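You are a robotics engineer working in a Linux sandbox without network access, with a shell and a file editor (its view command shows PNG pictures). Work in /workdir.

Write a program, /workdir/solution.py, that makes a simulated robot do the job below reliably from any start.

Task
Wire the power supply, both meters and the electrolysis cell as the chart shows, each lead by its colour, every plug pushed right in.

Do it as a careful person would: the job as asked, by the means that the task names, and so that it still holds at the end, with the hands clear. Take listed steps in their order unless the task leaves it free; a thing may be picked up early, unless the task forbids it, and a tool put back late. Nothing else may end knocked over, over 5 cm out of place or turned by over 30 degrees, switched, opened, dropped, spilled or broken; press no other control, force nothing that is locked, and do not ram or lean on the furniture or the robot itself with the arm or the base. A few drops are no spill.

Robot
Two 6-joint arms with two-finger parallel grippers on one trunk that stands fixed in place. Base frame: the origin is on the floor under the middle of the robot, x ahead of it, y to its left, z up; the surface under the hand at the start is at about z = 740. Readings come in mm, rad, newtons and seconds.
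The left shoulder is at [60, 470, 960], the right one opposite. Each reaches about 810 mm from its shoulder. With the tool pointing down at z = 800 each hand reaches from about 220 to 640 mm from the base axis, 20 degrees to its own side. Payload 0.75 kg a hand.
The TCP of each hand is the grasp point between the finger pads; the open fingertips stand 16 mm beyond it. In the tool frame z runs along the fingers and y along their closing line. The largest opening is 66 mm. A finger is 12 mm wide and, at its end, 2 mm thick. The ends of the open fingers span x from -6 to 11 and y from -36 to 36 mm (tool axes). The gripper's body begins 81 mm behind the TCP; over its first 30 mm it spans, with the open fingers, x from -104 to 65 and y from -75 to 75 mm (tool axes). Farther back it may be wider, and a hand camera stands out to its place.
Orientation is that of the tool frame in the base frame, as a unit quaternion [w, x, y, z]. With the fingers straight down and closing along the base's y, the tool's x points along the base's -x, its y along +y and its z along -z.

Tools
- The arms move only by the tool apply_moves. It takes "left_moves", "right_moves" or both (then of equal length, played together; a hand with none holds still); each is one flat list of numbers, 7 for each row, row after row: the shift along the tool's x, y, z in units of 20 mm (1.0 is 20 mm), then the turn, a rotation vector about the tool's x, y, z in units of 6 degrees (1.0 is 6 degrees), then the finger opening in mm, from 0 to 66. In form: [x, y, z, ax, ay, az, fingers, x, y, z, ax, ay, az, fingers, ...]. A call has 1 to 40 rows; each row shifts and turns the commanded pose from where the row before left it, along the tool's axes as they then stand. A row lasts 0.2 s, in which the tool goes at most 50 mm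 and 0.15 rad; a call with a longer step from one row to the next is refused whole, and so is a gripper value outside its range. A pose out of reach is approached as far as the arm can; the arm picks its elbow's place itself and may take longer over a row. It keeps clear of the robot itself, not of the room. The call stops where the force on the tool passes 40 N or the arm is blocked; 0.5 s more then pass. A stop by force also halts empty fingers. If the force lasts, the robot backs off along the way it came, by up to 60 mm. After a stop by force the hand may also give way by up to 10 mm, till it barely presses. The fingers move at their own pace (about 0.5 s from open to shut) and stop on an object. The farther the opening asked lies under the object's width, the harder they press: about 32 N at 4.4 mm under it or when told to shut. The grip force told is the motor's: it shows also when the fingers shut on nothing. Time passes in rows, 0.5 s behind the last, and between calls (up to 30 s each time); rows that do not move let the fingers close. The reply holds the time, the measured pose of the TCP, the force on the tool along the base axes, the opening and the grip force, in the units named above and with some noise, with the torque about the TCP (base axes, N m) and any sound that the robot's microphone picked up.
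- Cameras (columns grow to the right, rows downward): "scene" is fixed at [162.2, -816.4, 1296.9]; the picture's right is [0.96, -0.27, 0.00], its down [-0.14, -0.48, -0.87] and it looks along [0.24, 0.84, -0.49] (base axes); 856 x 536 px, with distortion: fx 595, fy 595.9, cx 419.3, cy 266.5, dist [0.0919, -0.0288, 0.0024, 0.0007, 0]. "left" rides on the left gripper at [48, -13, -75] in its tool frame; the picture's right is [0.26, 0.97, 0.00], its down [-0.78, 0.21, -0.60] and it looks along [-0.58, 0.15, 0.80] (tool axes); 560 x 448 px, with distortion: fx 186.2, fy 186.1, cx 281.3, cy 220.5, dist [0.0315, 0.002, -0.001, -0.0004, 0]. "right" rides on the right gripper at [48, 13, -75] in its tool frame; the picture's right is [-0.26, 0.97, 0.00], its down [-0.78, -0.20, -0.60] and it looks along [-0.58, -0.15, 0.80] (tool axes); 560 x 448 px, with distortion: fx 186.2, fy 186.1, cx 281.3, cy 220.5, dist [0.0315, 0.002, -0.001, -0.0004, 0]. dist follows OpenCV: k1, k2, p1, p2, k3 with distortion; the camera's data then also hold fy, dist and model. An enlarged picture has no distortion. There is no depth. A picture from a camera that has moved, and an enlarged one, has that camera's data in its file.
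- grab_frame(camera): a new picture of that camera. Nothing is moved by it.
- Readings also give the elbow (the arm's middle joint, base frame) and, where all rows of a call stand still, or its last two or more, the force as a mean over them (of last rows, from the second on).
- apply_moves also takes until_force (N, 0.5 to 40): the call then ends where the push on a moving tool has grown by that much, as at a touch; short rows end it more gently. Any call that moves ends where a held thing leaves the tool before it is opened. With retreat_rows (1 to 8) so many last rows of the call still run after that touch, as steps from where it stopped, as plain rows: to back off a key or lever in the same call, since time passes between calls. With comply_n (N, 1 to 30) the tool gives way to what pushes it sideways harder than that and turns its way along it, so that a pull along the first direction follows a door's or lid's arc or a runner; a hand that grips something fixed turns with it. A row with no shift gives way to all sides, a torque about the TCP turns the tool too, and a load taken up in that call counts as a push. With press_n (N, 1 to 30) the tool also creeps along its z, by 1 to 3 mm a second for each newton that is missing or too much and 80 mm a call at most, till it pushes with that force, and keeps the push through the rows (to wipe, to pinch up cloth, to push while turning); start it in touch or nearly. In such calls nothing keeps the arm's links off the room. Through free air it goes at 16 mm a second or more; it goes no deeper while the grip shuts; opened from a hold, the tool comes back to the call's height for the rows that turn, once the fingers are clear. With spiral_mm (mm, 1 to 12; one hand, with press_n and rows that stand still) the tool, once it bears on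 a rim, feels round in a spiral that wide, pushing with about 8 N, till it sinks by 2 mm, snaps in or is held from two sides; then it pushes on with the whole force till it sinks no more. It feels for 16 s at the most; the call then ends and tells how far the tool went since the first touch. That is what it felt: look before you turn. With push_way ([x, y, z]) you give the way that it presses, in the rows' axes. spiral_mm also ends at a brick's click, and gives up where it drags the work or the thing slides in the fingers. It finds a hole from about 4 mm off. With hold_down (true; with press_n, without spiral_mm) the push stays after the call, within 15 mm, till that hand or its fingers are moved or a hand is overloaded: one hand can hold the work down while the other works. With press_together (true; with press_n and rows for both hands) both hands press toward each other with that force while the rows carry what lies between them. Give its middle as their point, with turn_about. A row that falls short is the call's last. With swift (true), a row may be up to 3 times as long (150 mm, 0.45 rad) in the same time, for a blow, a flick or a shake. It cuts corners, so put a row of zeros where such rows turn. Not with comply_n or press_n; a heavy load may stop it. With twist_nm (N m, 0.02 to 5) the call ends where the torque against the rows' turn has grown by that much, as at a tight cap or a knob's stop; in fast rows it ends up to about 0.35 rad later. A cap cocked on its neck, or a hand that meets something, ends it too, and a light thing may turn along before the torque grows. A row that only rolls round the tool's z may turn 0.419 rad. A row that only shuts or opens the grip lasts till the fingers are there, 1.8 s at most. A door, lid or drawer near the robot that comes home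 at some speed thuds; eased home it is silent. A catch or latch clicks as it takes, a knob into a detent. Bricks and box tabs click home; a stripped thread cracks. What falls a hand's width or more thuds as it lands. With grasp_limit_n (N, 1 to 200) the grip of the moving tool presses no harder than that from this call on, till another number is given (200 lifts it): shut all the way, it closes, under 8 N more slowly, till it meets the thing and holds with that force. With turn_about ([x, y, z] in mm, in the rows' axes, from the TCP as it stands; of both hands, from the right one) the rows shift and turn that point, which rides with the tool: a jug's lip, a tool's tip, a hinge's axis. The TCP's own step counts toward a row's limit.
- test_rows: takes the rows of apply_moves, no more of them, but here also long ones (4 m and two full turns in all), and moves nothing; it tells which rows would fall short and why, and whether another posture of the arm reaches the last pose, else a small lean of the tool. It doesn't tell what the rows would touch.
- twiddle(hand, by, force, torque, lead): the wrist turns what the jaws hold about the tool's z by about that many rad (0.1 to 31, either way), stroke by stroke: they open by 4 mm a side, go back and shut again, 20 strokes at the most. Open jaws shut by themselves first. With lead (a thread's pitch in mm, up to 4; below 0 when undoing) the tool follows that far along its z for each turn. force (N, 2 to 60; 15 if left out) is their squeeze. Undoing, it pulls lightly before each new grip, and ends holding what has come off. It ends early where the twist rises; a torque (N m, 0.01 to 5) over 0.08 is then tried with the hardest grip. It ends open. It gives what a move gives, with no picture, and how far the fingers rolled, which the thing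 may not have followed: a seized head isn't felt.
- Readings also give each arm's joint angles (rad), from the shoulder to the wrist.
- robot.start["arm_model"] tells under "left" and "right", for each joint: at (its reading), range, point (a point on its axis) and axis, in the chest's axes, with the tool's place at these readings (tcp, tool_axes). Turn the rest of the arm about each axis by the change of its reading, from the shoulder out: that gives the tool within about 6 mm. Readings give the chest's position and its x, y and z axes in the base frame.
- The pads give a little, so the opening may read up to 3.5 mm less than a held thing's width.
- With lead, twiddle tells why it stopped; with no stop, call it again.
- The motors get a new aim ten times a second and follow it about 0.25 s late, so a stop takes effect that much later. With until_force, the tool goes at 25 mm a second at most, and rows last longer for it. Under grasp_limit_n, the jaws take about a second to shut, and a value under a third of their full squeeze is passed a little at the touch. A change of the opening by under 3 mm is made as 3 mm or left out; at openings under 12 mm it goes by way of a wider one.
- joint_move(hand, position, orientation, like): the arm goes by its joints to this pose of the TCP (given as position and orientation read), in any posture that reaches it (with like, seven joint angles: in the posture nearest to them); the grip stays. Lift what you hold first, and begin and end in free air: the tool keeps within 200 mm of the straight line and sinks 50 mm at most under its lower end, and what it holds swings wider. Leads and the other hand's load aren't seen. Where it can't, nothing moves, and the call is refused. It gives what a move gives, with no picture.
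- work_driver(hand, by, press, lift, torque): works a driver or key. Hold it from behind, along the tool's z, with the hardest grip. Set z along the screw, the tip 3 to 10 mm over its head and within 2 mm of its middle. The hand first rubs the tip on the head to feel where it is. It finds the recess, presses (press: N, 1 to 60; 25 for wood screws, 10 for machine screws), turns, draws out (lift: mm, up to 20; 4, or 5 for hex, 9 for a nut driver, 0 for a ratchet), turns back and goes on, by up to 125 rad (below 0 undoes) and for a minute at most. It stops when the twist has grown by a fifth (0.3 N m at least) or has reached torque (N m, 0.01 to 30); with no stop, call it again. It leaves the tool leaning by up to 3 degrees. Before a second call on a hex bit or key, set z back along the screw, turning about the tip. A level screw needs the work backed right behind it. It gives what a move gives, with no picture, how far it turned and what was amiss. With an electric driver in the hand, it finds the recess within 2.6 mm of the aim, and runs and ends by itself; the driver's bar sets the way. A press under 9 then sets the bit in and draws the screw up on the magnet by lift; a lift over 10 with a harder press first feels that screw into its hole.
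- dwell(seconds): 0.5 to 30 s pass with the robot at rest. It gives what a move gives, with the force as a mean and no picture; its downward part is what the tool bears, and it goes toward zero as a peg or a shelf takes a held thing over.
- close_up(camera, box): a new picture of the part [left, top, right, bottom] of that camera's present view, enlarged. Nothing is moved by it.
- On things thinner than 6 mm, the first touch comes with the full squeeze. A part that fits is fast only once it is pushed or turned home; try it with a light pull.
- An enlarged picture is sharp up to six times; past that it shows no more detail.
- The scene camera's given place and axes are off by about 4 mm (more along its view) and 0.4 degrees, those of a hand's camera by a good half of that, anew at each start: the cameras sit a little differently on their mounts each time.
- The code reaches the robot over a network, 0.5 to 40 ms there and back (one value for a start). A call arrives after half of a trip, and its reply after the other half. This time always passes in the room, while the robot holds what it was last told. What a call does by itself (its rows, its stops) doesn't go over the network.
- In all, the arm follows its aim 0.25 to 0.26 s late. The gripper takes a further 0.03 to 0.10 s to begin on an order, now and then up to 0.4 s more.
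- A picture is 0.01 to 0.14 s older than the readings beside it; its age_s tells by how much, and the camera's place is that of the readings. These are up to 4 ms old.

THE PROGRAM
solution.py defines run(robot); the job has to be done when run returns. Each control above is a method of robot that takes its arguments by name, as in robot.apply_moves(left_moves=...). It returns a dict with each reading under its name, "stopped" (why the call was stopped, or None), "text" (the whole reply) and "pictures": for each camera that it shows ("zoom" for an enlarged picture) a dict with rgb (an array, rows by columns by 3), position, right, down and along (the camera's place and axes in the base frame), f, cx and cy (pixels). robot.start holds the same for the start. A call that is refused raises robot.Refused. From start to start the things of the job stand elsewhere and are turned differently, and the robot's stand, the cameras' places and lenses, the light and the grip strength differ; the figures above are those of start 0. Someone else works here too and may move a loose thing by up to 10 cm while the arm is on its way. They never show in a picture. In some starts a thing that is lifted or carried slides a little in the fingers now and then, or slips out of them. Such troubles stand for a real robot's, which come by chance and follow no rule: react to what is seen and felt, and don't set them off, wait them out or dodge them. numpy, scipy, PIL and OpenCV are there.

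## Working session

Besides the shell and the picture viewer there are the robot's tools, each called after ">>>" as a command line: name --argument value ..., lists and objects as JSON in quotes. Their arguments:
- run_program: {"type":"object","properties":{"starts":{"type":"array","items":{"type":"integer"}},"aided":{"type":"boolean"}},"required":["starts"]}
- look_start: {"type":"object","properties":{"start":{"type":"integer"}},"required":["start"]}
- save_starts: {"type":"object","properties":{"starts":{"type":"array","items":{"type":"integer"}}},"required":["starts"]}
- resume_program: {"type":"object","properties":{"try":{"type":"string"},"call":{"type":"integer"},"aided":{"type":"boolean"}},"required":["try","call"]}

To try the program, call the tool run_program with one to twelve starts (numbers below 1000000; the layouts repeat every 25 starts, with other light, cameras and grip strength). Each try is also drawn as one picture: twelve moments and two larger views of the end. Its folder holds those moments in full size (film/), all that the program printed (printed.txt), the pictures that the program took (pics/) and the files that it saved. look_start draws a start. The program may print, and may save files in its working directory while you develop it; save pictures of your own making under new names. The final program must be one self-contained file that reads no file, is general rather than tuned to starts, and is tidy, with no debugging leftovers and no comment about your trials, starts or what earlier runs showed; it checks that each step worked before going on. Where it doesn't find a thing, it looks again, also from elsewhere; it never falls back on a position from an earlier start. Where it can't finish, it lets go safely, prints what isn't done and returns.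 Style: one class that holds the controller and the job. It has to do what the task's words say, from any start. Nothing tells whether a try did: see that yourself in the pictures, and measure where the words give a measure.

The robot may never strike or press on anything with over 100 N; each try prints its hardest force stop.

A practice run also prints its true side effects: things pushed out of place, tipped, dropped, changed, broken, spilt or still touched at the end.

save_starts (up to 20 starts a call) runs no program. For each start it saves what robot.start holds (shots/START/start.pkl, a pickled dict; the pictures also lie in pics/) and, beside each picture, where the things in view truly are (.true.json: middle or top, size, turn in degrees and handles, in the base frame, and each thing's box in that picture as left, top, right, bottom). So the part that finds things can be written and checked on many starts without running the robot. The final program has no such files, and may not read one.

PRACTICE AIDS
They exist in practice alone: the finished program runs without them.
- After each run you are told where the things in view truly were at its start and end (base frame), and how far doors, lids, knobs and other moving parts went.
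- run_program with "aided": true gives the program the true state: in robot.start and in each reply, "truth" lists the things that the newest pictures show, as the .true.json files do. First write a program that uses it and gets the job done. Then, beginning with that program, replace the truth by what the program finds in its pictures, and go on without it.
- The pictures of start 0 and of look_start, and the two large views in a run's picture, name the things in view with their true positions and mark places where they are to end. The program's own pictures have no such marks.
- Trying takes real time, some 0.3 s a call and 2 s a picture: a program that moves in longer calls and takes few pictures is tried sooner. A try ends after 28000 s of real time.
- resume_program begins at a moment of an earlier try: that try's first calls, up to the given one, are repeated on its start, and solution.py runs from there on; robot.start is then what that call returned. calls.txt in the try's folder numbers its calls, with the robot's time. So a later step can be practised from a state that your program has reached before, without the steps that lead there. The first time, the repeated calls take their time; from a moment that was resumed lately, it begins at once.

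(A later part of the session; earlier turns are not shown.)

```bash
cd /workdir && sed -n 480,960p sol.py
```

```text
        # The filter's state: (x, y, heading) of each device's face, then each hand's error.
        self.slots = {name: slice(3 * index, 3 * index + 3) for index, name in enumerate(DEVICES)}
        self.state = np.zeros(32)
        self.doubt = np.diag(np.r_[np.zeros(12), HAND_DOUBT, HAND_DOUBT] ** 2)
        self.located = set()
        self.arms = [self.make_arm("left", 1, slice(12, 22)), self.make_arm("right", -1, slice(22, 32))]
        self.loose = {colour: [] for colour in CHART}
        self.ghosts = {colour: [] for colour in CHART}   # where a closer look showed no plug
        self.fresh = set()                   # the leads seen since anything was last handled
        self.setbacks = Counter()            # failed tries in a row at each socket's plug
        self.relays = Counter()              # how often each socket's plug has been laid aside
        self.plugged = set()                 # the sockets that have their plugs
        self.home = set()                    # the sockets whose plugs are right in
        self.snapped = False

    # ---------------------------------------------------------------- arms

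    def make_arm(self, name, side, slot):
        start = self.robot.start
        model, camera = start["arm_model"][name], start["pictures"][name]
        chest, turn = np.array(start["chest position"]), np.array(start["chest axes"])
        home = np.array(model["at"])[JOINTS]
        position, axes = self.read_pose(name)
        arm = Record(
            name=name, side=side, slot=slot, home=home, joints=home, grip=WIDE, travelled=0.0,
            limits=np.array(model["range"])[JOINTS], axes=unit(np.array(model["axis"])[JOINTS] @ turn),
            points=chest + np.array(model["point"])[JOINTS] @ turn, tool=(position, axes),
            command=(position, axes), slack=SLACK.copy(), bias=np.zeros(3), way=np.zeros(6),
            held=None, taken=None, parked=False, pad=PAD, holds=[])
        arm.camera = self.mounted(arm, camera)
        return arm

    def read_pose(self, name):
        real, *vector = unit(np.array(self.reading[name + "_orientation"]))
        size = np.linalg.norm(vector)
        return (np.array(self.reading[name + "_position"], float),
                rotation(np.array(vector) / size * 2 * np.arctan2(size, real)))

    def pose(self, arm):
        return corrected(*forward(arm, arm.joints), self.state[arm.slot])

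    def joints_for(self, arm, pose, seed=None):
        return inverse(arm, pose, arm.home if seed is None else seed, self.state[arm.slot])

    def strain(self, arm, *poses):
        """How awkward the poses are for the arm; infinite where it can't take one of them."""
        worst = 0.0
        for pose in poses:
            joints = self.joints_for(arm, pose)
            if joints is None or self.collides(pose):
                return np.inf
            if room(arm, joints) < 0.06 or joints[2] < 0.33 or joints[4] < 0.14 or abs(joints[3]) > 1.8:
                return np.inf
            worst = max(worst, 3 * (0.4 - joints[4]), 2 * (0.7 - joints[2]), 4 * (0.2 - room(arm, joints)))
        return worst

    def collides(self, pose, margin=4.0):
        points = pose[0] + HAND_POINTS @ pose[1].T
        for name in self.located:
            origin, axes = self.face(name)
            behind, left, height = ((points - origin) @ axes.T).T
            for front, back, half, top in DEVICES[name].solids:
                if np.any((behind > front - margin) & (behind < back + margin)
                          & (np.abs(left) < half + margin) & (height < top + margin)):
                    return True
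        return False

    def play(self, arm, commands, **options):
        """Sends the arm through the commanded poses. Tells whether it ran to the end."""
        rows, last = [], arm.command
        for command in commands:
            for pose in poses_between(last, command, 48, 0.14):
                rows.append((pose, [*(last[1].T @ (pose[0] - last[0]) / 20),
                                    *(np.degrees(turn_of(last[1].T @ pose[1])) / 6), arm.grip]))
                last = pose
        arm.parked = False
        for first in range(0, len(rows), 40):
            batch = rows[first:first + 40]
            before = self.read_pose(arm.name)
            numbers = [float(number) for _, row in batch for number in row]
            self.reading = self.robot.apply_moves(**{arm.name + "_moves": numbers}, **options)
            self.snapped |= "snap" in self.reading["text"]
            now = self.read_pose(arm.name)
            read = np.array(self.reading[arm.name + "_joint angles"])[JOINTS]
            joints = inverse(arm, now, read)
            arm.joints = read if joints is None else joints
            arm.travelled += (np.linalg.norm(now[0] - before[0])
                              + 200 * np.linalg.norm(turn_of(now[1] @ before[1].T)))
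            if self.reading["stopped"] or "out of reach" in self.reading["text"]:
                arm.command = now
                return False
            arm.command = batch[-1][0]
        return True

    @staticmethod
    def aim(arm, joints, way):
        """The command that holds joints there which have been turning that way."""
        position, axes, _ = forward(arm, joints + way * arm.slack - SAG)
        return position + arm.bias, axes

    def move(self, arm, *goals, step=35.0, free=True, **options):
        """Takes the hand to the goals in straight lines, leading each joint by its friction."""
        joints, start, commands = arm.joints, self.pose(arm), []
        for goal in goals:
            for pose in poses_between(start, goal, step, 0.11):
                before, joints = joints, self.joints_for(arm, pose, joints)
                if joints is None:
                    raise Trouble(f"the {arm.name} arm can't get there")
                arm.way = np.sign(joints - before) * (np.abs(joints - before) > 5e-4)
                if not commands:
                    commands.append(self.aim(arm, before, arm.way))
                commands.append(self.aim(arm, joints, arm.way))
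            start = goal
        if not self.play(arm, commands + commands[-1:] * 3, **options):
            raise Trouble(f"the {arm.name} arm was stopped")
        if free:
            arm.bias += 0.4 * np.clip(start[0] - self.pose(arm)[0], -8, 8)
            arm.slack[:3] += 0.12 * np.clip(arm.way * (joints - arm.joints), -0.01, 0.01)[:3]
            arm.slack = np.clip(arm.slack, 0.4 * SLACK, 2.5 * SLACK)

    def nudge(self, arm, shift):
        """Shifts the command a little, and across the slack of any joint that has to turn back."""
        jacobian = forward(arm, arm.joints)[2]
        turns = np.linalg.lstsq(jacobian, np.r_[shift, 0, 0, 0], rcond=None)[0]
        way = np.where(np.abs(turns) > 1e-3, np.sign(turns), arm.way)
        across = jacobian[:3, :3] @ (0.7 * (way - arm.way) * arm.slack)[:3]
        arm.way = way
        if not self.play(arm, [(arm.command[0] + shift + across, arm.command[1])]):
            raise Trouble(f"the {arm.name} arm was stopped")

    def slide(self, arm, point, target, direction, step, give):
        """Leads a point of the hand in small steps along a line to the target.

        Gives 0 when it is there, or else how far the command has run on after something held it up.
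        """
        def way_left():
            position, axes = self.pose(arm)
            return target - position - axes @ point

        def load():
            return -direction @ self.reading[arm.name + "_ft_force"]

        behind, lightest = 0.0, load()
        while behind < give and load() < lightest + TOUCH:
            left, lightest = way_left() @ direction, min(lightest, load())
            if left < 1:
                return 0.0
            aside = 0.7 * (way_left() - left * direction)
            ahead = min(step, left + 0.5)
            self.nudge(arm, ahead * direction + aside / max(1, np.linalg.norm(aside) / (0.6 * ahead)))
            behind = max(0.0, behind + 0.85 * ahead - (left - way_left() @ direction))
        return max(behind, 0.5)

    def travel(self, arm, goal, near=30.0):
        """Takes the hand to a pose by a way above the leads and in front of the devices."""
        for other in self.arms:
            if other is not arm and not other.parked:
                self.park(other)
        self.move(arm, *self.detour(arm, goal, near), goal)

    def detour(self, arm, goal, near=30.0):
        """The corners of a way to the goal that is clear of the devices and of the joints' ends."""
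        start = self.pose(arm)
        low, high = sorted((start[0][1], goal[0][1]))
        faces = [self.face(name)[0] for name in self.located]
        front = min([x for x, y, _ in faces if low - 140 < y < high + 140], default=np.inf) - 75
        ways = [[(np.array([min(x, front), y, max(z, TABLE + height)]), axes)
                 for (x, y, z), axes in (start, goal)] for height in (85, 140, 190)]
        upright = (np.array([330, np.clip((low + high) / 2, -420, 420), TABLE + 170]), hand_axes(15))
        ways += [[first, upright, last] for first, last in ways]
        if np.linalg.norm((goal[0] - start[0])[:2]) < near:
            ways.insert(0, [start])
        clear = []
        for way in ways:
            poses = [pose for leg in zip(way, way[1:] + [goal]) for pose in poses_between(*leg, 20, 0.15)]
            if not any(self.collides(pose, 0) for pose in poses):
                clear.append([pose for pose in way if pose is not start])
                if self.can_follow(arm, poses):
                    return clear[-1]
        if not clear:
            raise Trouble("a device is in the hand's way")
        return clear[0]

    def can_follow(self, arm, poses):
        joints = arm.joints
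        for pose in poses:
            joints = self.joints_for(arm, pose, joints)
            if joints is None or room(arm, joints) < 0.03:
                return False
        return True

    def park(self, arm):
        goal = np.array([300, 380 * arm.side, TABLE + 240]), hand_axes(10)
        self.move(arm, *self.detour(arm, goal), goal, step=45)
        arm.parked = True

    def set_grip(self, arm, opening, **options):
        arm.grip = opening
        self.play(arm, [arm.command] * 3, **options)

    def width(self, arm):
        return self.reading[arm.name + "_gripper_width"]

    # ---------------------------------------------------------------- seeing

    def mounted(self, arm, picture):
        """A picture's camera in the tool's axes."""
        position, axes = self.read_pose(arm.name)
        frame = np.array([picture[key] for key in ("right", "down", "along")]).T
        return Record(position=axes.T @ (picture["position"] - position),
                      axes=rotation(turn_of(axes.T @ frame)),
                      focus=np.array([picture["f"], picture.get("fy", picture["f"])]),
                      centre=np.array([picture["cx"], picture["cy"]]), size=picture["rgb"].shape[1::-1])

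    @staticmethod
    def placed(camera, pose):
        view = Record(**vars(camera))
        view.position, view.axes = pose[0] + pose[1] @ camera.position, pose[1] @ camera.axes
        view.mount = camera
        return view

    def photo(self, arm, box):
        picture = self.robot.close_up(camera=arm.name, box=[int(edge) for edge in box])["pictures"]["zoom"]
        camera = self.mounted(arm, picture)
        camera.rgb = cv2.GaussianBlur(picture["rgb"].astype(np.float32), (0, 0), 0.9)
        camera.log = np.log(camera.rgb + 10)
        return self.placed(camera, self.pose(arm))

    def look_at(self, arm, points, margin):
        """An enlarged picture that shows the points and a margin round them."""
        view = self.placed(arm.camera, self.pose(arm))
        corners = np.array(points)[:, None] + margin * np.vstack([np.eye(3), -np.eye(3)])
        pixels, size = project(view, corners.reshape(-1, 3)), np.array(view.size)
        half = size / 2 * np.clip((np.ptp(pixels, axis=0) / size).max(), 1 / 6, 0.8)
        middle = np.clip((pixels.min(0) + pixels.max(0)) / 2, half, size - half)
        return self.photo(arm, np.r_[middle - half, middle + half])

    # ---------------------------------------------------------------- devices

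    def face(self, name, state=None):
        """The foot of a device's face, and its axes: inward, left, up."""
        x, y, heading = (self.state if state is None else state)[self.slots[name]]
        return np.array([x, y, TABLE]), axes_along(level(heading))

    def socket(self, socket, state=None):
        origin, axes = self.face(socket[0], state)
        offset = DEVICES[socket[0]].sockets[socket[1]][0]
        return origin + offset * axes[1] + (SOCKET_Z - TABLE) * UP, axes[0]

    def plug_at(self, socket, depth):
        """A plug on a socket's axis with its pin that deep in."""
        mouth, inward = self.socket(socket)
        return mouth + (depth - TIP) * inward, inward

    def loosen(self, name, *spread):
        slot = self.slots[name]
        self.doubt[slot, slot] += np.diag(np.square(spread))

    def absorb(self, arm, discs):
        """Updates the devices' places and the hand's error by the discs seen from this pose."""
        fading = np.ones(len(self.state))
        fading[arm.slot] = np.exp(-(arm.travelled + 15) / 400 * (HAND_DRIFT / HAND_DOUBT) ** 2)
        arm.travelled = 0.0
        self.doubt *= np.outer(fading, fading)
        self.doubt[arm.slot, arm.slot] += np.diag((1 - fading[arm.slot] ** 2) * HAND_DOUBT ** 2)
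        reading, sights = forward(arm, arm.joints), []
        for socket, disc in discs.items():
            sight = (disc.place - disc.view.position) @ disc.view.axes
            distance, ray = np.linalg.norm(sight), unit(sight)
            spread = np.array([0.009 / disc.share, 0.0012, 0.0012]) * distance
            across = unit(np.cross(ray, [0, 1, 0]))
            sights.append((socket, disc.view.mount, sight,
                           np.array([ray, across, np.cross(ray, across)]) / spread[:, None]))

        def misses(state):
            position, axes = corrected(*reading, state[arm.slot])
            scale = 1 + state[arm.slot][-1]
            return np.concatenate([
                weight @ (((self.socket(socket, state)[0] - position) @ axes - mount.position)
                          @ mount.axes * scale - sight) for socket, mount, sight, weight in sights])

        state = self.state
        for round_ in range(5):
            miss = misses(state)
            slope = np.array([misses(state + step) - miss for step in np.eye(len(state)) * 1e-5]).T / 1e-5
            noise = np.diag(1 + (miss / 3) ** 2 * (round_ > 1))
            gain = self.doubt @ slope.T @ np.linalg.inv(slope @ self.doubt @ slope.T + noise)
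            state = self.state + gain @ (slope @ (state - self.state) - miss)
        self.state = state
        self.doubt -= gain @ slope @ self.doubt
        self.doubt = (self.doubt + self.doubt.T) / 2

    def survey_from(self, arm, y, heading, depth):
        self.travel(arm, (np.array([depth - 205, y, TABLE + 185]), hand_axes(38, heading)))
        width, height = arm.camera.size
        discs = []
        for left in (0, width / 4, width / 2):
            view = self.photo(arm, [left, 0, left + width / 2, height / 2 + 20])
            origin = np.array([depth, y, SOCKET_Z])
            for disc in find_discs(view, origin, np.array([0, 1.0, 0]), (380, 60),
                                   (7.5, 8.4, 9.5, 10.7, 12), 0.55 if self.plugged else 0.7):
                if all(np.linalg.norm(disc.centre - other.centre) > DISC for other in discs):
                    discs.append(disc)
        named = name_discs(discs, self.face("cell")[0][1] if "cell" in self.located else np.nan)
        for name in {name for name, _ in named}:
            middle = np.mean([disc.place for socket, disc in named.items() if socket[0] == name], 0)
            slot = self.slots[name]
            if name not in self.located or np.linalg.norm(middle[:2] - self.state[slot][:2]) > 25:
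                self.state[slot] = middle[0], middle[1], 0
                self.doubt[slot] = self.doubt[:, slot] = 0
                self.loosen(name, 100, 100, 0.15)
                self.located.add(name)
        if named:
            self.absorb(arm, named)
        return {name for name, _ in named}

    def front(self):
        """How far ahead the row of devices stands."""
        return np.median([self.face(name)[0][0] for name in self.located] or [520])

    def survey(self):
        """Finds the devices, and with them what each hand's readings are off by."""
        for arm in self.arms:
            for y, heading in ((10, -0.1), (120, -0.25), (230, 0.25)):
                self.survey_from(arm, y * arm.side, heading * arm.side, self.front())
        for name, y in (("cell", -70), ("supply", 300), ("ammeter", 110), ("voltmeter", -270)):
            if name not in self.located:
                self.locate(name, y)

    def locate(self, name, near):
        """Looks for a device from one place after another."""
        for back, aside in product((0, 50, -40), (0, 80, -80, 160, -160)):
            y = np.clip(near + aside, -420, 420)
            arm = self.arms[int(y < 0)]
            if name in self.survey_from(arm, y, -0.2 * arm.side, self.front() - back):
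                return
        raise Trouble(f"the {name} isn't to be seen")

    def sight_sockets(self, arm, sockets, reach, share, least=1):
        """Looks at sockets of one device where they are expected. Tells whether it saw enough."""
        view = self.look_at(arm, [self.socket(socket)[0] for socket in sockets], reach + 14)
        side, seen = self.face(sockets[0][0])[1][1], {}
        radii = (8.8, DISC, 10.2) if reach > 10 else (DISC,)
        for socket in sockets:
            mouth = self.socket(socket)[0]
            discs = [disc for disc in find_discs(view, mouth, side, (reach, reach), radii, share)
                     if (reach <= 10 or suits(disc, DEVICES[socket[0]].sockets[socket[1]][1]))
                     and np.linalg.norm(disc.place - disc.centre) < reach + 6]
            if discs:
                seen[socket] = max(discs, key=lambda disc: disc.share)
        if len(seen) >= least:
            self.absorb(arm, seen)
        return len(seen) >= least

    def sight_device(self, arm, socket):
        """Looks from above at a socket and its neighbours, to learn just how their device stands."""
        name, index = socket
        sockets = [(name, other) for other in range(len(DEVICES[name].sockets)) if abs(other - index) < 2]
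        for attempt in range(3):
            mouth, inward = self.socket(socket)
            middle = (mouth + self.socket((name, index ^ 1))[0]) / 2
            poses = []
            for tilt, turn in product((30, 22), (0, -0.35, -0.7)):
                axes = hand_axes(tilt, heading_of(inward) + turn * arm.side)
                poses.append((middle - axes @ ([48, 0, -75] + 205 * unit(np.array([-0.3, 0, 1]))), axes))
            self.travel(arm, min(poses, key=lambda pose: min(self.strain(arm, pose), 9) // 0.5))
            if self.sight_sockets(arm, sockets, 16, 0.35, least=2):
                return
            self.loosen(name, 30, 30, 0.15)
            self.locate(name, mouth[1] + 40 * attempt * arm.side)
        raise Trouble(f"the sockets of the {name} aren't to be seen")

    # ---------------------------------------------------------------- loose plugs

    def hidden(self, view):
        """The pixels that show the fingers, a device or a plug that is in."""
        mask = np.zeros(view.size[::-1], np.uint8)
        solids = []
        for name in self.located:
            origin, axes = self.face(name)
            solids += [origin + np.array(list(product((front - 2, back), (-half - 3, half + 3), (0, top)))) @ axes
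                       for front, back, half, top in DEVICES[name].solids]
        for socket in self.plugged:
            middle, inward = self.plug_at(socket, PIN)
            solids.append(middle + PLUG_SURFACE * [1, 1.3, 1.3] @ axes_along(inward))
        for solid in solids:
            if ((solid - view.position) @ view.axes[:, 2]).min() > 10:
                cv2.fillConvexPoly(mask, cv2.convexHull(project(view, solid).astype(np.int32)), 1)
        rows, columns = np.indices(mask.shape)
        rays = np.dstack([(np.dstack([columns, rows]) - view.centre) / view.focus,
                          np.ones(mask.shape)]) @ view.mount.axes.T
        return (mask > 0) | (rays[..., 0] < -0.45 * rays[..., 2])

    def overview(self, x, y, colour):
        """Looks down on the table round a place. Gives the sightings of plugs of that colour."""
        arm = self.arms[int(y < 0)]
        self.travel(arm, (np.array([x - 80, y, TABLE + 230]), hand_axes(15)))
        view = self.look_at(arm, [[x + dx, y + dy, PLUG_Z] for dx, dy in product((-110, 110), (-150, 150))], 10)
        low, high = np.clip([[x - 130, y - 170], [x + 130, y + 170]], *WORKSPACE)
        return [(quality * 0.3 ** sum(np.linalg.norm(plug[0] - ghost) < 20 for ghost in self.ghosts[colour]), plug)
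                for quality, plug in find_plugs(view, colour, low, high, self.hidden(view), 0.38)]

    def unwired(self, colour):
        return [socket for socket in CHART[colour] if socket not in self.plugged]

    def search(self, colour):
        """Looks for as many loose plugs of a colour as there are open sockets for them."""
        mouths = [self.socket(socket)[0] for socket in self.unwired(colour)]
        likely = [plug[0][1] for plug in self.loose[colour]] or [mouth[1] for mouth in mouths]
        if np.ptp(likely) < 180:
            likely = [np.mean(likely)]
        others = sorted(range(-400, 501, 150), key=lambda y: min(abs(y - near) for near in likely))
        sightings, self.loose[colour] = [], []
        for back, y in [*product([105], likely + others), *product([170], others)]:
            sightings += self.overview(self.front() - back, y, colour)
            best = pooled(sightings)[:len(mouths)]
            if sum(quality > SURE for quality, _ in best) == len(mouths):
                break
        if not best:
            raise Trouble(f"no loose {colour} plug is to be seen")
        self.loose[colour] = [plug for quality, plug in best if quality > min(SURE, 0.3 * best[0][0])]
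        self.fresh.add(colour)

    def replace(self, colour, plug, plugs):
        self.loose[colour] = [other for other in self.loose[colour] if other is not plug] + plugs

    def sight_loose(self, arm, colour, plug, grasp):
        """Looks closely at a plug from above its grasp. Gives it, and whether a cord lies along it."""
        arm.grip = OPEN
        for _ in range(4):
            self.travel(arm, self.grasp_pose(plug, grasp, arm.pad, back=12, above=38))
            corners = np.array(list(product((-52, 32), (-35, 35), [0])))
            view = self.look_at(arm, plug[0] + corners @ axes_along(plug[1]), 3)
            found = find_plugs(view, colour, plug[0] - 50, plug[0] + 50, self.hidden(view), 0.45, plug[1])
            if not found:
                self.fresh.discard(colour)
                self.ghosts[colour].append(plug[0])
                raise Trouble(f"the {colour} plug isn't where it was")
            before, plug = plug, min((other for _, other in found),
                                     key=lambda other: np.linalg.norm(other[0] - plug[0]))
            self.replace(colour, before, [plug])
            if not np.isfinite(self.strain(arm, self.grasp_pose(plug, grasp))):
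                raise Trouble(f"the {colour} plug can't be taken as planned")
            if np.linalg.norm(plug[0] - before[0]) < 12 and plug[1] @ before[1] > 0.98:
                break
        return plug, overlain(view, colour, plug) > 1.05

    # ---------------------------------------------------------------- planning

    @staticmethod
    def grasp_pose(plug, grasp, pad=PAD, back=0.0, above=0.0):
        heading = heading_of(plug[1]) + np.radians(grasp.turn)
        axes = rotation(level(heading) * np.radians(grasp.roll)) @ hand_axes(grasp.tilt, heading)
        handle = plug[0] + (HANDLE + grasp.forward) * plug[1]
        return handle - back * level(heading) + above * UP - axes @ pad, axes

    @staticmethod
    def carrying(held, plug, roll=0.0):
        """The hand's pose that brings a plug, held so in the tool's axes, to the given place."""
        left = unit(np.array([0, 1, 0]) - held[1][1] * held[1])
        in_hand = np.array([held[1], left, np.cross(held[1], left)])
        axes = rotation(-plug[1] * np.radians(roll)) @ axes_along(plug[1]).T @ in_hand
        return plug[0] - axes @ held[0], axes

    @staticmethod
    def held_at(tilt):
        direction = hand_axes(tilt)[0]
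        return PAD - HANDLE * direction, direction

    def plan_roll(self, arm, tilt, socket):
        """The cost and the roll about the plug with which the arm reaches a socket best."""
        held, options = self.held_at(tilt), []
        for roll in np.array([0, 10, 20, 30, 40]) * arm.side:
            poses = [self.carrying(held, self.plug_at(socket, depth), roll) for depth in (-40, PIN)]
            beyond = self.joints_for(arm, self.carrying(held, self.plug_at(socket, PIN + 18), roll))
            if beyond is not None and beyond[2] > 0.3 and beyond[1] < arm.limits[1, 1] - 0.04:
                options.append((self.strain(arm, *poses) + abs(roll) / 40, roll))
                if options[-1][0] <= (abs(roll) + 10) / 40:
                    break
        return min(options, default=(np.inf, 0))
```

```bash
cd /workdir && sed -n 960,1440p sol.py
```

```text
    def grasp_strain(self, arm, plug, grasp):
        """How awkward it is to take a plug so, to look at it before and to draw it back after."""
        position, axes = self.grasp_pose(plug, grasp)
        fingers = position + (FINGER_POINTS @ axes.T)[:, None] + np.outer([0, 10, 20, 30], UP)
        for socket in self.plugged:
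            middle, inward = self.plug_at(socket, PIN)
            along, aside, above = np.moveaxis((fingers - middle) @ axes_along(inward).T, -1, 0)
            if np.any((along > -TIP - 4) & (np.hypot(aside, above) < 9)):
                return np.inf
        drawn = plug[0] - 28 * plug[1], plug[1]
        return self.strain(arm, self.grasp_pose(plug, grasp), self.grasp_pose(plug, grasp, PAD, 12, 38),
                           self.grasp_pose(drawn, grasp, above=10))

    def plan(self, plug, socket):
        """The arm, grasp and roll that serve to take a plug and to push it in, or None."""
        options = []
        for arm, tilt in product(self.arms, TILTS):
            cost = self.grasp_strain(arm, plug, Grasp(tilt)) + abs(tilt - 27) / 40
            if np.isfinite(cost):
                further, roll = self.plan_roll(arm, tilt, socket)
                if np.isfinite(further):
                    options.append((cost + further, arm, Grasp(tilt), roll))
        return min(options, key=lambda option: option[0])[1:] if options else None

    def pairs(self):
        """The loose plug that is meant for each open socket, so that no lead gets twisted."""
        pairs = {}
        for colour, plugs in self.loose.items():
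            sockets = self.unwired(colour)
            if len(plugs) == 1:
                sockets.sort(key=lambda socket: np.linalg.norm(self.socket(socket)[0] - plugs[0][0]))
            pairs.update(zip(sockets, sorted(plugs, key=lambda plug: -plug[0][1])))
        return pairs

    def ends(self, colour, waiting):
        """A lead's two plugs when all but the waiting ones are in their sockets."""
        return [waiting.get(socket) or self.plug_at(socket, PIN) for socket in CHART[colour]]

    def in_way(self, socket, colour, waiting):
        """The points of a lead that could lie over the plug for a socket."""
        points = lead_between(self.ends(colour, waiting), CORD_LENGTHS[colour])
        if socket in CHART[colour]:
            return points[:-45] if CHART[colour].index(socket) else points[45:]
        return points

    def next_socket(self):
        """The first socket of the order that covers loose plugs least and drags them least."""
        pairs = self.pairs()

        def waiting(left):
            return {socket: pairs[socket] for socket in left}

        @lru_cache(None)
        def covered(socket, colour, left):
            return cover(pairs[socket], self.in_way(socket, colour, waiting(left))) ** 2 / 30

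        @lru_cache(None)
        def span(colour, left):
            return np.linalg.norm(np.subtract(*(plug[0] for plug in self.ends(colour, waiting(left)))))

        @lru_cache(None)
        def cost_from(socket, left):
            own, rest = COLOURS[socket], left - {socket}
            lying = {colour: left.intersection(CHART[colour]) for colour in CHART}
            cost = sum(covered(socket, colour, lying[colour]) * (0.3 if len(lying[colour]) == 2 else 1)
                       for colour in CHART)
            if len(lying[own]) == 2:
                cost += 0.15 * abs(span(own, lying[own] - {socket}) - span(own, lying[own]) - 30)
                cost += sum(covered(other, own, lying[own]) for other in left - lying[own])
            return cost + min((cost_from(other, rest) for other in rest), default=0)

        return min(pairs, default=None, key=lambda socket: (self.setbacks[socket] // 4,
                                                            cost_from(socket, frozenset(pairs))))

    def grasps(self, plug, forward):
        """The arms and grasps that can take a plug from the table, the plainest first."""
        options = product((25, 12, 38, 0, 48), (0, -25, 25, -42, 42), (0, 180), (0, -16, 16))
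        arms = sorted(self.arms, key=lambda arm: -arm.side * plug[0][1])
        for tilt, skew, turn, roll in sorted(options, key=lambda option: np.abs(
                np.subtract(option, (25, 0, 0, 0))) @ (0.5, 1, 0.1, 2.5)):
            for arm in arms:
                grasp = Grasp(tilt, turn + skew, roll, forward)
                if np.isfinite(self.grasp_strain(arm, plug, grasp)):
                    yield arm, grasp

    def spots(self, plug, socket):
        """Places to lay the plug for a socket at, the clearest first."""
        mouth = self.socket(socket)[0]
        now, later = (np.vstack([self.in_way(socket, colour, waiting) for colour in CHART])
                      for waiting in (self.pairs(), {}))
        asides = np.r_[np.arange(-90, 91, 15), np.linspace(0, mouth[1] - plug[0][1], 7)]
        spots = [np.array([mouth[0] - back, plug[0][1] + aside, PLUG_Z])
                 for back, aside in product((90, 110, 130, 160), asides) if abs(aside) >= 30]
        return sorted(spots, key=lambda spot: (
            cover((spot, level(0)), now) + 0.6 * cover((spot, level(0)), later)
            + 0.15 * np.linalg.norm(spot - plug[0]) + 0.05 * abs(spot - mouth)[1]))

    def plan_relay(self, plug, socket):
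        """An arm and grasp for taking a plug, and a place and grasp for laying it down.

        From there the plug can be wired, or else it is at least nearer to its socket.
        """
        heading, spots = heading_of(plug[1]), self.spots(plug, socket)
        ahead = level(heading - np.clip(heading, -1.6, 1.6))
        ways = list(islice(self.grasps(plug, (0, 0, 7, -6)[self.setbacks[socket] % 4]), 12))
        good = (spot for spot in spots
                if all(self.plan((spot + [0, aside, 0], level(0)), socket) for aside in (-15, 15)))
        nearer = sorted(spots, key=lambda spot: abs(spot - self.socket(socket)[0])[1])
        for spot in chain(good, nearer) if ways else ():
            for arm, grasp in ways:
                laying = Grasp(grasp.tilt, 180 * (grasp.turn > 90), 0, grasp.forward)
                if np.isfinite(self.grasp_strain(arm, (spot, ahead), laying)):
                    return arm, grasp, (spot, ahead), laying
        raise Trouble("a plug lies where no hand can take it")

    # ---------------------------------------------------------------- handling

    def take(self, arm, colour, plug, grasp):
        """Picks a plug up from the table."""
        def pose(back=0.0, above=0.0):
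            return self.grasp_pose(plug, grasp, arm.pad, back, above)

        def lower(above, give):
            position, axes = pose(above=above)
            return self.slide(arm, arm.pad, position + axes @ arm.pad, -UP, 3.0, give)

        self.fresh.clear()
        # The fingers come down nearly shut, so that they part any cords that hang over the plug.
        unsure = 0.0 if arm.holds else 5.0
        arm.grip = AJAR
        self.move(arm, pose(back=4, above=32), pose(above=18 + unsure), step=6)
        skew = abs(np.tan(np.radians(grasp.turn)))
        for opening in (NARROW + unsure + 3 * (colour == "black"), OPEN + 6):
            self.set_grip(arm, opening + 17 * skew)
            pressed = lower(4 + unsure, 8) or lower(-10, 2.6)
            if (self.pose(arm)[0] - pose()[0])[2] < 6 + unsure + abs(grasp.roll) / 4:
                break
            self.move(arm, pose(above=20 + unsure), step=4, free=False)
        else:
            raise Trouble(f"something is in the fingers' way at the {colour} plug")
        self.play(arm, [(arm.command[0] + pressed * UP, arm.command[1])])
        self.grip_plug(arm)
        position, axes = self.pose(arm)
        direction = unit(np.cross(axes[:, 1], UP))
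        direction = axes.T @ direction * np.sign(direction @ plug[1])
        arm.held = arm.pad - (HANDLE + grasp.forward) * direction, direction
        arm.taken = position, axes
        self.move(arm, *[(position + above * UP - back * plug[1], axes)
                         for back, above in ((0, 6), (25, 10), (32, 28))], step=10)
        if self.sight_held(arm, colour) and grasp == Grasp(grasp.tilt):
            middle, direction = arm.held
            arm.holds.append(middle + (PAD - middle) @ direction * direction)
            arm.pad = PAD + np.clip(np.median(arm.holds, 0) - PAD, -6, 6)

    def grip_plug(self, arm):
        self.set_grip(arm, SHUT, grasp_limit_n=15)
        self.set_grip(arm, SHUT, grasp_limit_n=200)
        if not 8.5 < self.width(arm) < 12.5:
            raise Trouble("the fingers didn't close on the plug alone")

    def check_held(self, arm):
        if self.width(arm) < 7:
            raise Trouble("the plug slipped out of the fingers")

    def sight_held(self, arm, colour):
        """Measures how the plug sits in the fingers. Gives how far it is from what was thought."""
        self.check_held(arm)
        position, axes = self.pose(arm)
        plug = position + axes @ arm.held[0], axes @ arm.held[1]
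        view = self.look_at(arm, [plug[0] - 27 * plug[1], plug[0] + 20 * plug[1]], 10)
        near = np.sign(arm.camera.position[1])

        def visible(points):
            return (points[:, 0] < -17) | ((points[:, 0] > 3) & (points[:, 1] * near < 2))

        def fit(pitch, doubt):
            start = varied(plug, np.array([0, 0, -HANDLE * pitch, 0, pitch]))
            start = best_start(view, colour, start, np.arange(-8, 8.1), np.arange(-3, 3.1, 0.75), [0])[1]
            return fit_plug(view, colour, plug, np.array([3, 2, 2, 0.015, doubt]), start, visible)

        # The plug is taken to have pivoted between the pads only where that fits plainly better.
        fits = [fit(0, 0.03)]
        for pitch in (0,) if fits[0][1] > 0.5 else (0, -0.3, 0.3):
            pivoted, share = fit(pitch, 0.2)
            fits.append((pivoted, share - (0.06 if pivoted[1] @ plug[1] < 0.99 else 1)))
        plug, share = max(fits, key=lambda found: found[1])
        if share < 0.4:
            return 0.0
        middle = plug[0] + NEARER * (view.position - plug[0])
        before, arm.held = arm.held, (axes.T @ (middle - position), axes.T @ plug[1])
        return np.linalg.norm(arm.held[0] - before[0]) + 80 * np.linalg.norm(arm.held[1] - before[1])

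    def lay_down(self, arm, pose):
        self.travel(arm, (pose[0] + 24 * UP, pose[1]), near=110)
        self.move(arm, (pose[0] + UP, pose[1]), step=8, free=False)
        self.let_go(arm)

    def let_go(self, arm):
        self.set_grip(arm, OPEN)
        arm.held = None
        position, axes = self.pose(arm)
        self.move(arm, (position - 20 * axes[:, 2], axes), (position - 45 * axes[:, 2], axes), step=12)

    def tip(self, arm, socket):
        """Where the held plug's tip is by the readings: into the socket, to its left, above it."""
        position, axes = self.pose(arm)
        mouth, inward = self.socket(socket)
        return axes_along(inward) @ (position + axes @ (arm.held[0] + TIP * arm.held[1]) - mouth)

    def depth(self, arm, socket):
        return self.tip(arm, socket)[0]

    def enter(self, arm, colour, socket, roll):
        """Brings the held plug to a socket and leads its pin into the mouth."""
        def pose(depth, aside=0.0, above=0.0):
            middle, inward = self.plug_at(socket, depth)
            return self.carrying(arm.held, (middle + [0, aside, above] @ axes_along(inward), inward), roll)

        def advance(depth, aside, above, step, give):
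            mouth, inward = self.socket(socket)
            target = mouth + [depth, aside * arm.side, above] @ axes_along(inward)
            self.slide(arm, arm.held[0] + TIP * arm.held[1], target, inward, step, give)

        if self.collides(pose(PIN), 0):
            raise Trouble(f"the {colour} plug is held so that the hand would touch the {socket[0]}")
        self.travel(arm, pose(-36, -3 * arm.side, 25))
        self.move(arm, pose(-34, -3 * arm.side), pose(-26, -3 * arm.side), step=8)
        self.check_held(arm)
        if not self.sight_sockets(arm, [socket], 10, 0.2):
            raise Trouble(f"the socket of the {socket[0]} isn't where it was")
        self.snapped, shallowest = False, np.inf
        for aim in AIMS:
            for _ in range(3):
                self.move(arm, pose(-26), pose(-15, 0, 1), step=4)
                if self.sight_held(arm, colour) < 3.5:
                    break
            self.sight_sockets(arm, [socket], 5, 0.2)
            advance(-5, *aim, 2.5, 8)
            self.sight_sockets(arm, [socket], 3, 0.2)
            advance(5.5, *aim, 2.0, 4.0)
            self.loosen(socket[0], 3, 0.5, 0.005)
            self.sight_sockets(arm, [socket], 6, 0.2)
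            shallowest = min(shallowest, self.depth(arm, socket))
            # A pin that is in the mouth goes on under a light push; one on the rim doesn't.
            self.push(arm, socket, 6, 9)
            self.check_held(arm)
            self.sight_sockets(arm, [socket], 8, 0.2)
            depth, *off = self.tip(arm, socket)
            if self.snapped or (depth > np.clip(shallowest + 4, 1, 4.5) and np.linalg.norm(off) < 5):
                return
            self.move(arm, pose(-10), step=4, free=False)
        raise Trouble(f"the {colour} plug didn't find its socket")

    def push(self, arm, socket, force, most):
        """Pushes the held plug along its socket, harder and harder, till it snaps in or the most is reached.

        The joints are springs, so a force is made by commanding each beyond its place. The plug
        is rocked so that it can't jam. A device that gives way comes to lie square to its rail.
        """
        mouth, inward = self.socket(socket)
        heading, tip = heading_of(inward), arm.held[0] + TIP * arm.held[1]
        axes = self.pose(arm)[1]
        axes = rotation(np.cross(axes @ arm.held[1], inward)) @ axes
        _, line, height = self.tip(arm, socket) * [1, 1, 0.3]
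        lift = twist = 0.0
        for stroke in range(20):
            position, now = self.pose(arm)
            depth, aside, _ = self.tip(arm, socket)
            point = np.r_[(position + now @ tip)[:2], mouth[2] + height]
            squared = max((depth - 13) / 150, (aside - line) / PIVOT * np.sign(heading))
            turn = -np.sign(heading) * np.clip(squared, 0, abs(heading))
            stray = aside - line - np.clip(aside - line, *sorted((0, PIVOT * heading)))
            goal = rotation(UP * turn) @ axes
            if stroke:
                lift = np.clip(lift + 0.8 * (point - goal @ tip - position)[2], -6, 6)
                twist = np.clip(twist + 0.6 * turn_of(goal @ now.T)[2], -0.06, 0.06)
            goal = rotation(UP * twist) @ goal
            joints = self.joints_for(arm, (point + 2 * inward + lift * UP - goal @ tip, goal), arm.joints)
            if joints is None:
                break
            jacobian = forward(arm, joints)[2]
            way = np.sign(np.linalg.lstsq(jacobian, np.r_[inward, 0, 0, 0], rcond=None)[0])
            rock = (force - 6) * np.array([0, 0.16 * (-1) ** stroke, 0.28])
            loads = (np.outer([0.7, 1, 1, 1, 0.6], [force, -np.clip(0.5 * stray, -3, 3), 0])
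                     + np.outer([0, 1, -1, 0, 0], rock))
            self.play(arm, [
                self.aim(arm, joints + jacobian.T @ np.r_[load, np.cross(goal @ tip, load)] / STIFFNESS, way)
                for load in loads @ axes_along(level(heading + turn))])
            if self.depth(arm, socket) < depth + 2:
                force += 2.5
            if self.snapped or force > most or self.depth(arm, socket) > 38 or self.width(arm) < 7:
                break
        self.play(arm, [self.aim(arm, arm.joints, 0)] * 2)
        self.loosen(socket[0], *most * np.array([0.35, 0.15, 0.002]))
        mouth_shift = max(0.0, self.depth(arm, socket) - (19 if self.snapped else 13))
        self.state[self.slots[socket[0]]][:2] += mouth_shift * inward[:2]

    def sight_plugged(self, arm, colour, socket):
        """Looks how deep a plug is in its socket."""
        self.sight_device(arm, socket)
        home = self.plug_at(socket, PIN)
        view = self.look_at(arm, [home[0]], 36)

        def visible(points):
            return points[:, 0] < (-4 if colour == "black" else TIP)

        contrast, start = best_start(view, colour, home, np.arange(-14, 2.1, 1), np.arange(-2, 2.1, 1), [0], visible)
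        plug, share = fit_plug(view, colour, home, np.array([8, 1, 0.3, 0.03, 0.01]), start, visible)
        if share < 0.4 or contrast < 0.1:
            return None
        return PIN + (plug[0] - home[0]) @ home[1]

    def retake(self, arm, socket, depth):
        """Takes hold of a plug that is part of the way in."""
        (cost, roll), tilt = min(((self.plan_roll(arm, tilt, socket), tilt) for tilt in TILTS),
                                 key=lambda option: option[0][0] + abs(option[1] - 27) / 40)
        if not np.isfinite(cost):
            raise Trouble("the socket is out of this arm's reach")
        plug = self.plug_at(socket, depth)
        position, axes = self.carrying(self.held_at(tilt), plug, roll)
        position = position - axes @ (arm.pad - PAD)
        arm.grip = OPEN
        self.travel(arm, (position - 45 * axes[:, 2], axes))
        self.move(arm, (position - 14 * axes[:, 2], axes), step=8)
        self.sight_sockets(arm, [socket], 5, 0.2)
        shift = self.plug_at(socket, depth)[0] - plug[0]
        self.slide(arm, np.zeros(3), position + shift, axes[:, 2], 3.0, 6)
        self.grip_plug(arm)
        self.snapped = False
        position, axes = self.pose(arm)
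        return axes.T @ (plug[0] + shift - position), axes.T @ plug[1]

    def seat(self, arm, colour, socket):
        """Sees to it that a plug which is in its socket gets right home."""
        deep = 0
        for _ in range(7):
            depth = self.sight_plugged(arm, colour, socket)
            if depth is None:
                self.plugged.discard(socket)
                self.home.discard(socket)
                self.loose[colour].append(self.plug_at(socket, -20))
                self.fresh.clear()
                raise Trouble(f"the {colour} plug is out of its socket")
            deep += depth > PIN - 0.8
            if depth > PIN - 2 and (socket in self.home or deep > 2):
                self.home.add(socket)
                return
            self.home.discard(socket)
            arm.held = self.retake(arm, socket, depth)
            self.push_and_let_go(arm, socket)
        raise Trouble(f"the {colour} plug doesn't go home")

    def push_and_let_go(self, arm, socket):
        if not self.snapped:
            self.push(arm, socket, 8.5, 27)
        if self.snapped:
            self.home.add(socket)
        self.let_go(arm)

    # ---------------------------------------------------------------- the job

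    def relay(self, plug, socket):
        """Lays the plug for a socket down at a better place."""
        colour = COLOURS[socket]
        self.setbacks[socket] += 1
        arm, grasp, spot, laying = self.plan_relay(plug, socket)
        seen, _ = self.sight_loose(arm, colour, plug, grasp)
        self.take(arm, colour, seen, grasp)
        self.lay_down(arm, self.grasp_pose(spot, laying, arm.pad))
        self.replace(colour, seen, [spot])
        self.setbacks[socket] = 0
        self.relays[socket] += 1
        self.search(colour)

    def wire(self, plug, socket):
        """Takes a plug and pushes it into its socket, unless it first has to be laid elsewhere."""
        colour, way = COLOURS[socket], self.plan(plug, socket)
        if way is None or self.setbacks[socket] % 4:
            return self.relay(plug, socket)
        arm, grasp, roll = way
        self.sight_device(arm, socket)
        seen, entangled = self.sight_loose(arm, colour, plug, grasp)
        if entangled and self.relays[socket] < 3:
            return self.relay(seen, socket)
        self.setbacks[socket] += 1
        self.take(arm, colour, seen, grasp)
        self.enter(arm, colour, socket, roll)
        self.replace(colour, seen, [])
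        self.plugged.add(socket)
        self.setbacks[socket] = 0
        self.push_and_let_go(arm, socket)
        self.seat(arm, colour, socket)
        if self.unwired(colour):
            self.search(colour)

    def wire_next(self):
        """Wires the plug whose turn it is; but first clears away any that its cord would cover."""
        socket = self.next_socket()
        if COLOURS[socket] not in self.fresh:
            return self.search(COLOURS[socket])
        mouth, inward = self.socket(socket)
        lane = mouth - np.outer(np.arange(0, 120, 4), inward)
        pairs = self.pairs()
        for other, plug in pairs.items():
            if other != socket and self.relays[other] + self.setbacks[other] < 2 and cover(plug, lane) > 33:
                return self.relay(plug, other)
        self.wire(pairs[socket], socket)

    def arm_for(self, socket):
        return min(self.arms, key=lambda arm: min(
            self.plan_roll(arm, tilt, socket)[0] for tilt in TILTS) - 1e-3 * arm.side * self.socket(socket)[0][1])

    def inspect(self, socket):
        self.seat(self.arm_for(socket), COLOURS[socket], socket)

    def put_back(self, arm):
        """Lays a plug that the hand still holds where it was taken from, and opens the fingers."""
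        if arm.held is not None and self.width(arm) > 7:
            position, axes = self.pose(arm)
            self.move(arm, (position - 25 * axes @ arm.held[1] + 2 * UP, axes), step=6, free=False)
            self.lay_down(arm, arm.taken)
        elif arm.grip < OPEN:
            self.let_go(arm)

    def attempt(self, step, *arguments):
        """Does a step; if that fails, frees the hands."""
        try:
            step(*arguments)
        except (Trouble, self.robot.Refused, ValueError, cv2.error) as trouble:
            print(f"A step failed: {trouble}.")
            for arm in self.arms:
                for remedy in (self.put_back, self.let_go):
                    try:
                        remedy(arm)
                        break
                    except Trouble:
                        pass

    def run(self):
        self.attempt(self.survey)
        for _ in range(3 if len(self.located) == len(DEVICES) else 0):
            for colour in filter(self.unwired, CHART):
                self.attempt(self.search, colour)
            for _ in range(70):
                if self.pairs():
                    self.attempt(self.wire_next)
            for socket in sorted(self.plugged, key=lambda socket: self.socket(socket)[0][1]):
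                self.attempt(self.inspect, socket)
            if len(self.home) == 2 * len(CHART):
                break
        for arm in self.arms:
            self.attempt(self.park, arm)
        for colour, sockets in CHART.items():
            for name, index in sockets:
                if (name, index) not in self.home:
                    print(f"Not done: the {colour} lead isn't home in socket {index + 1} of the {name}.")


def run(robot):
    Wiring(robot).run()
```

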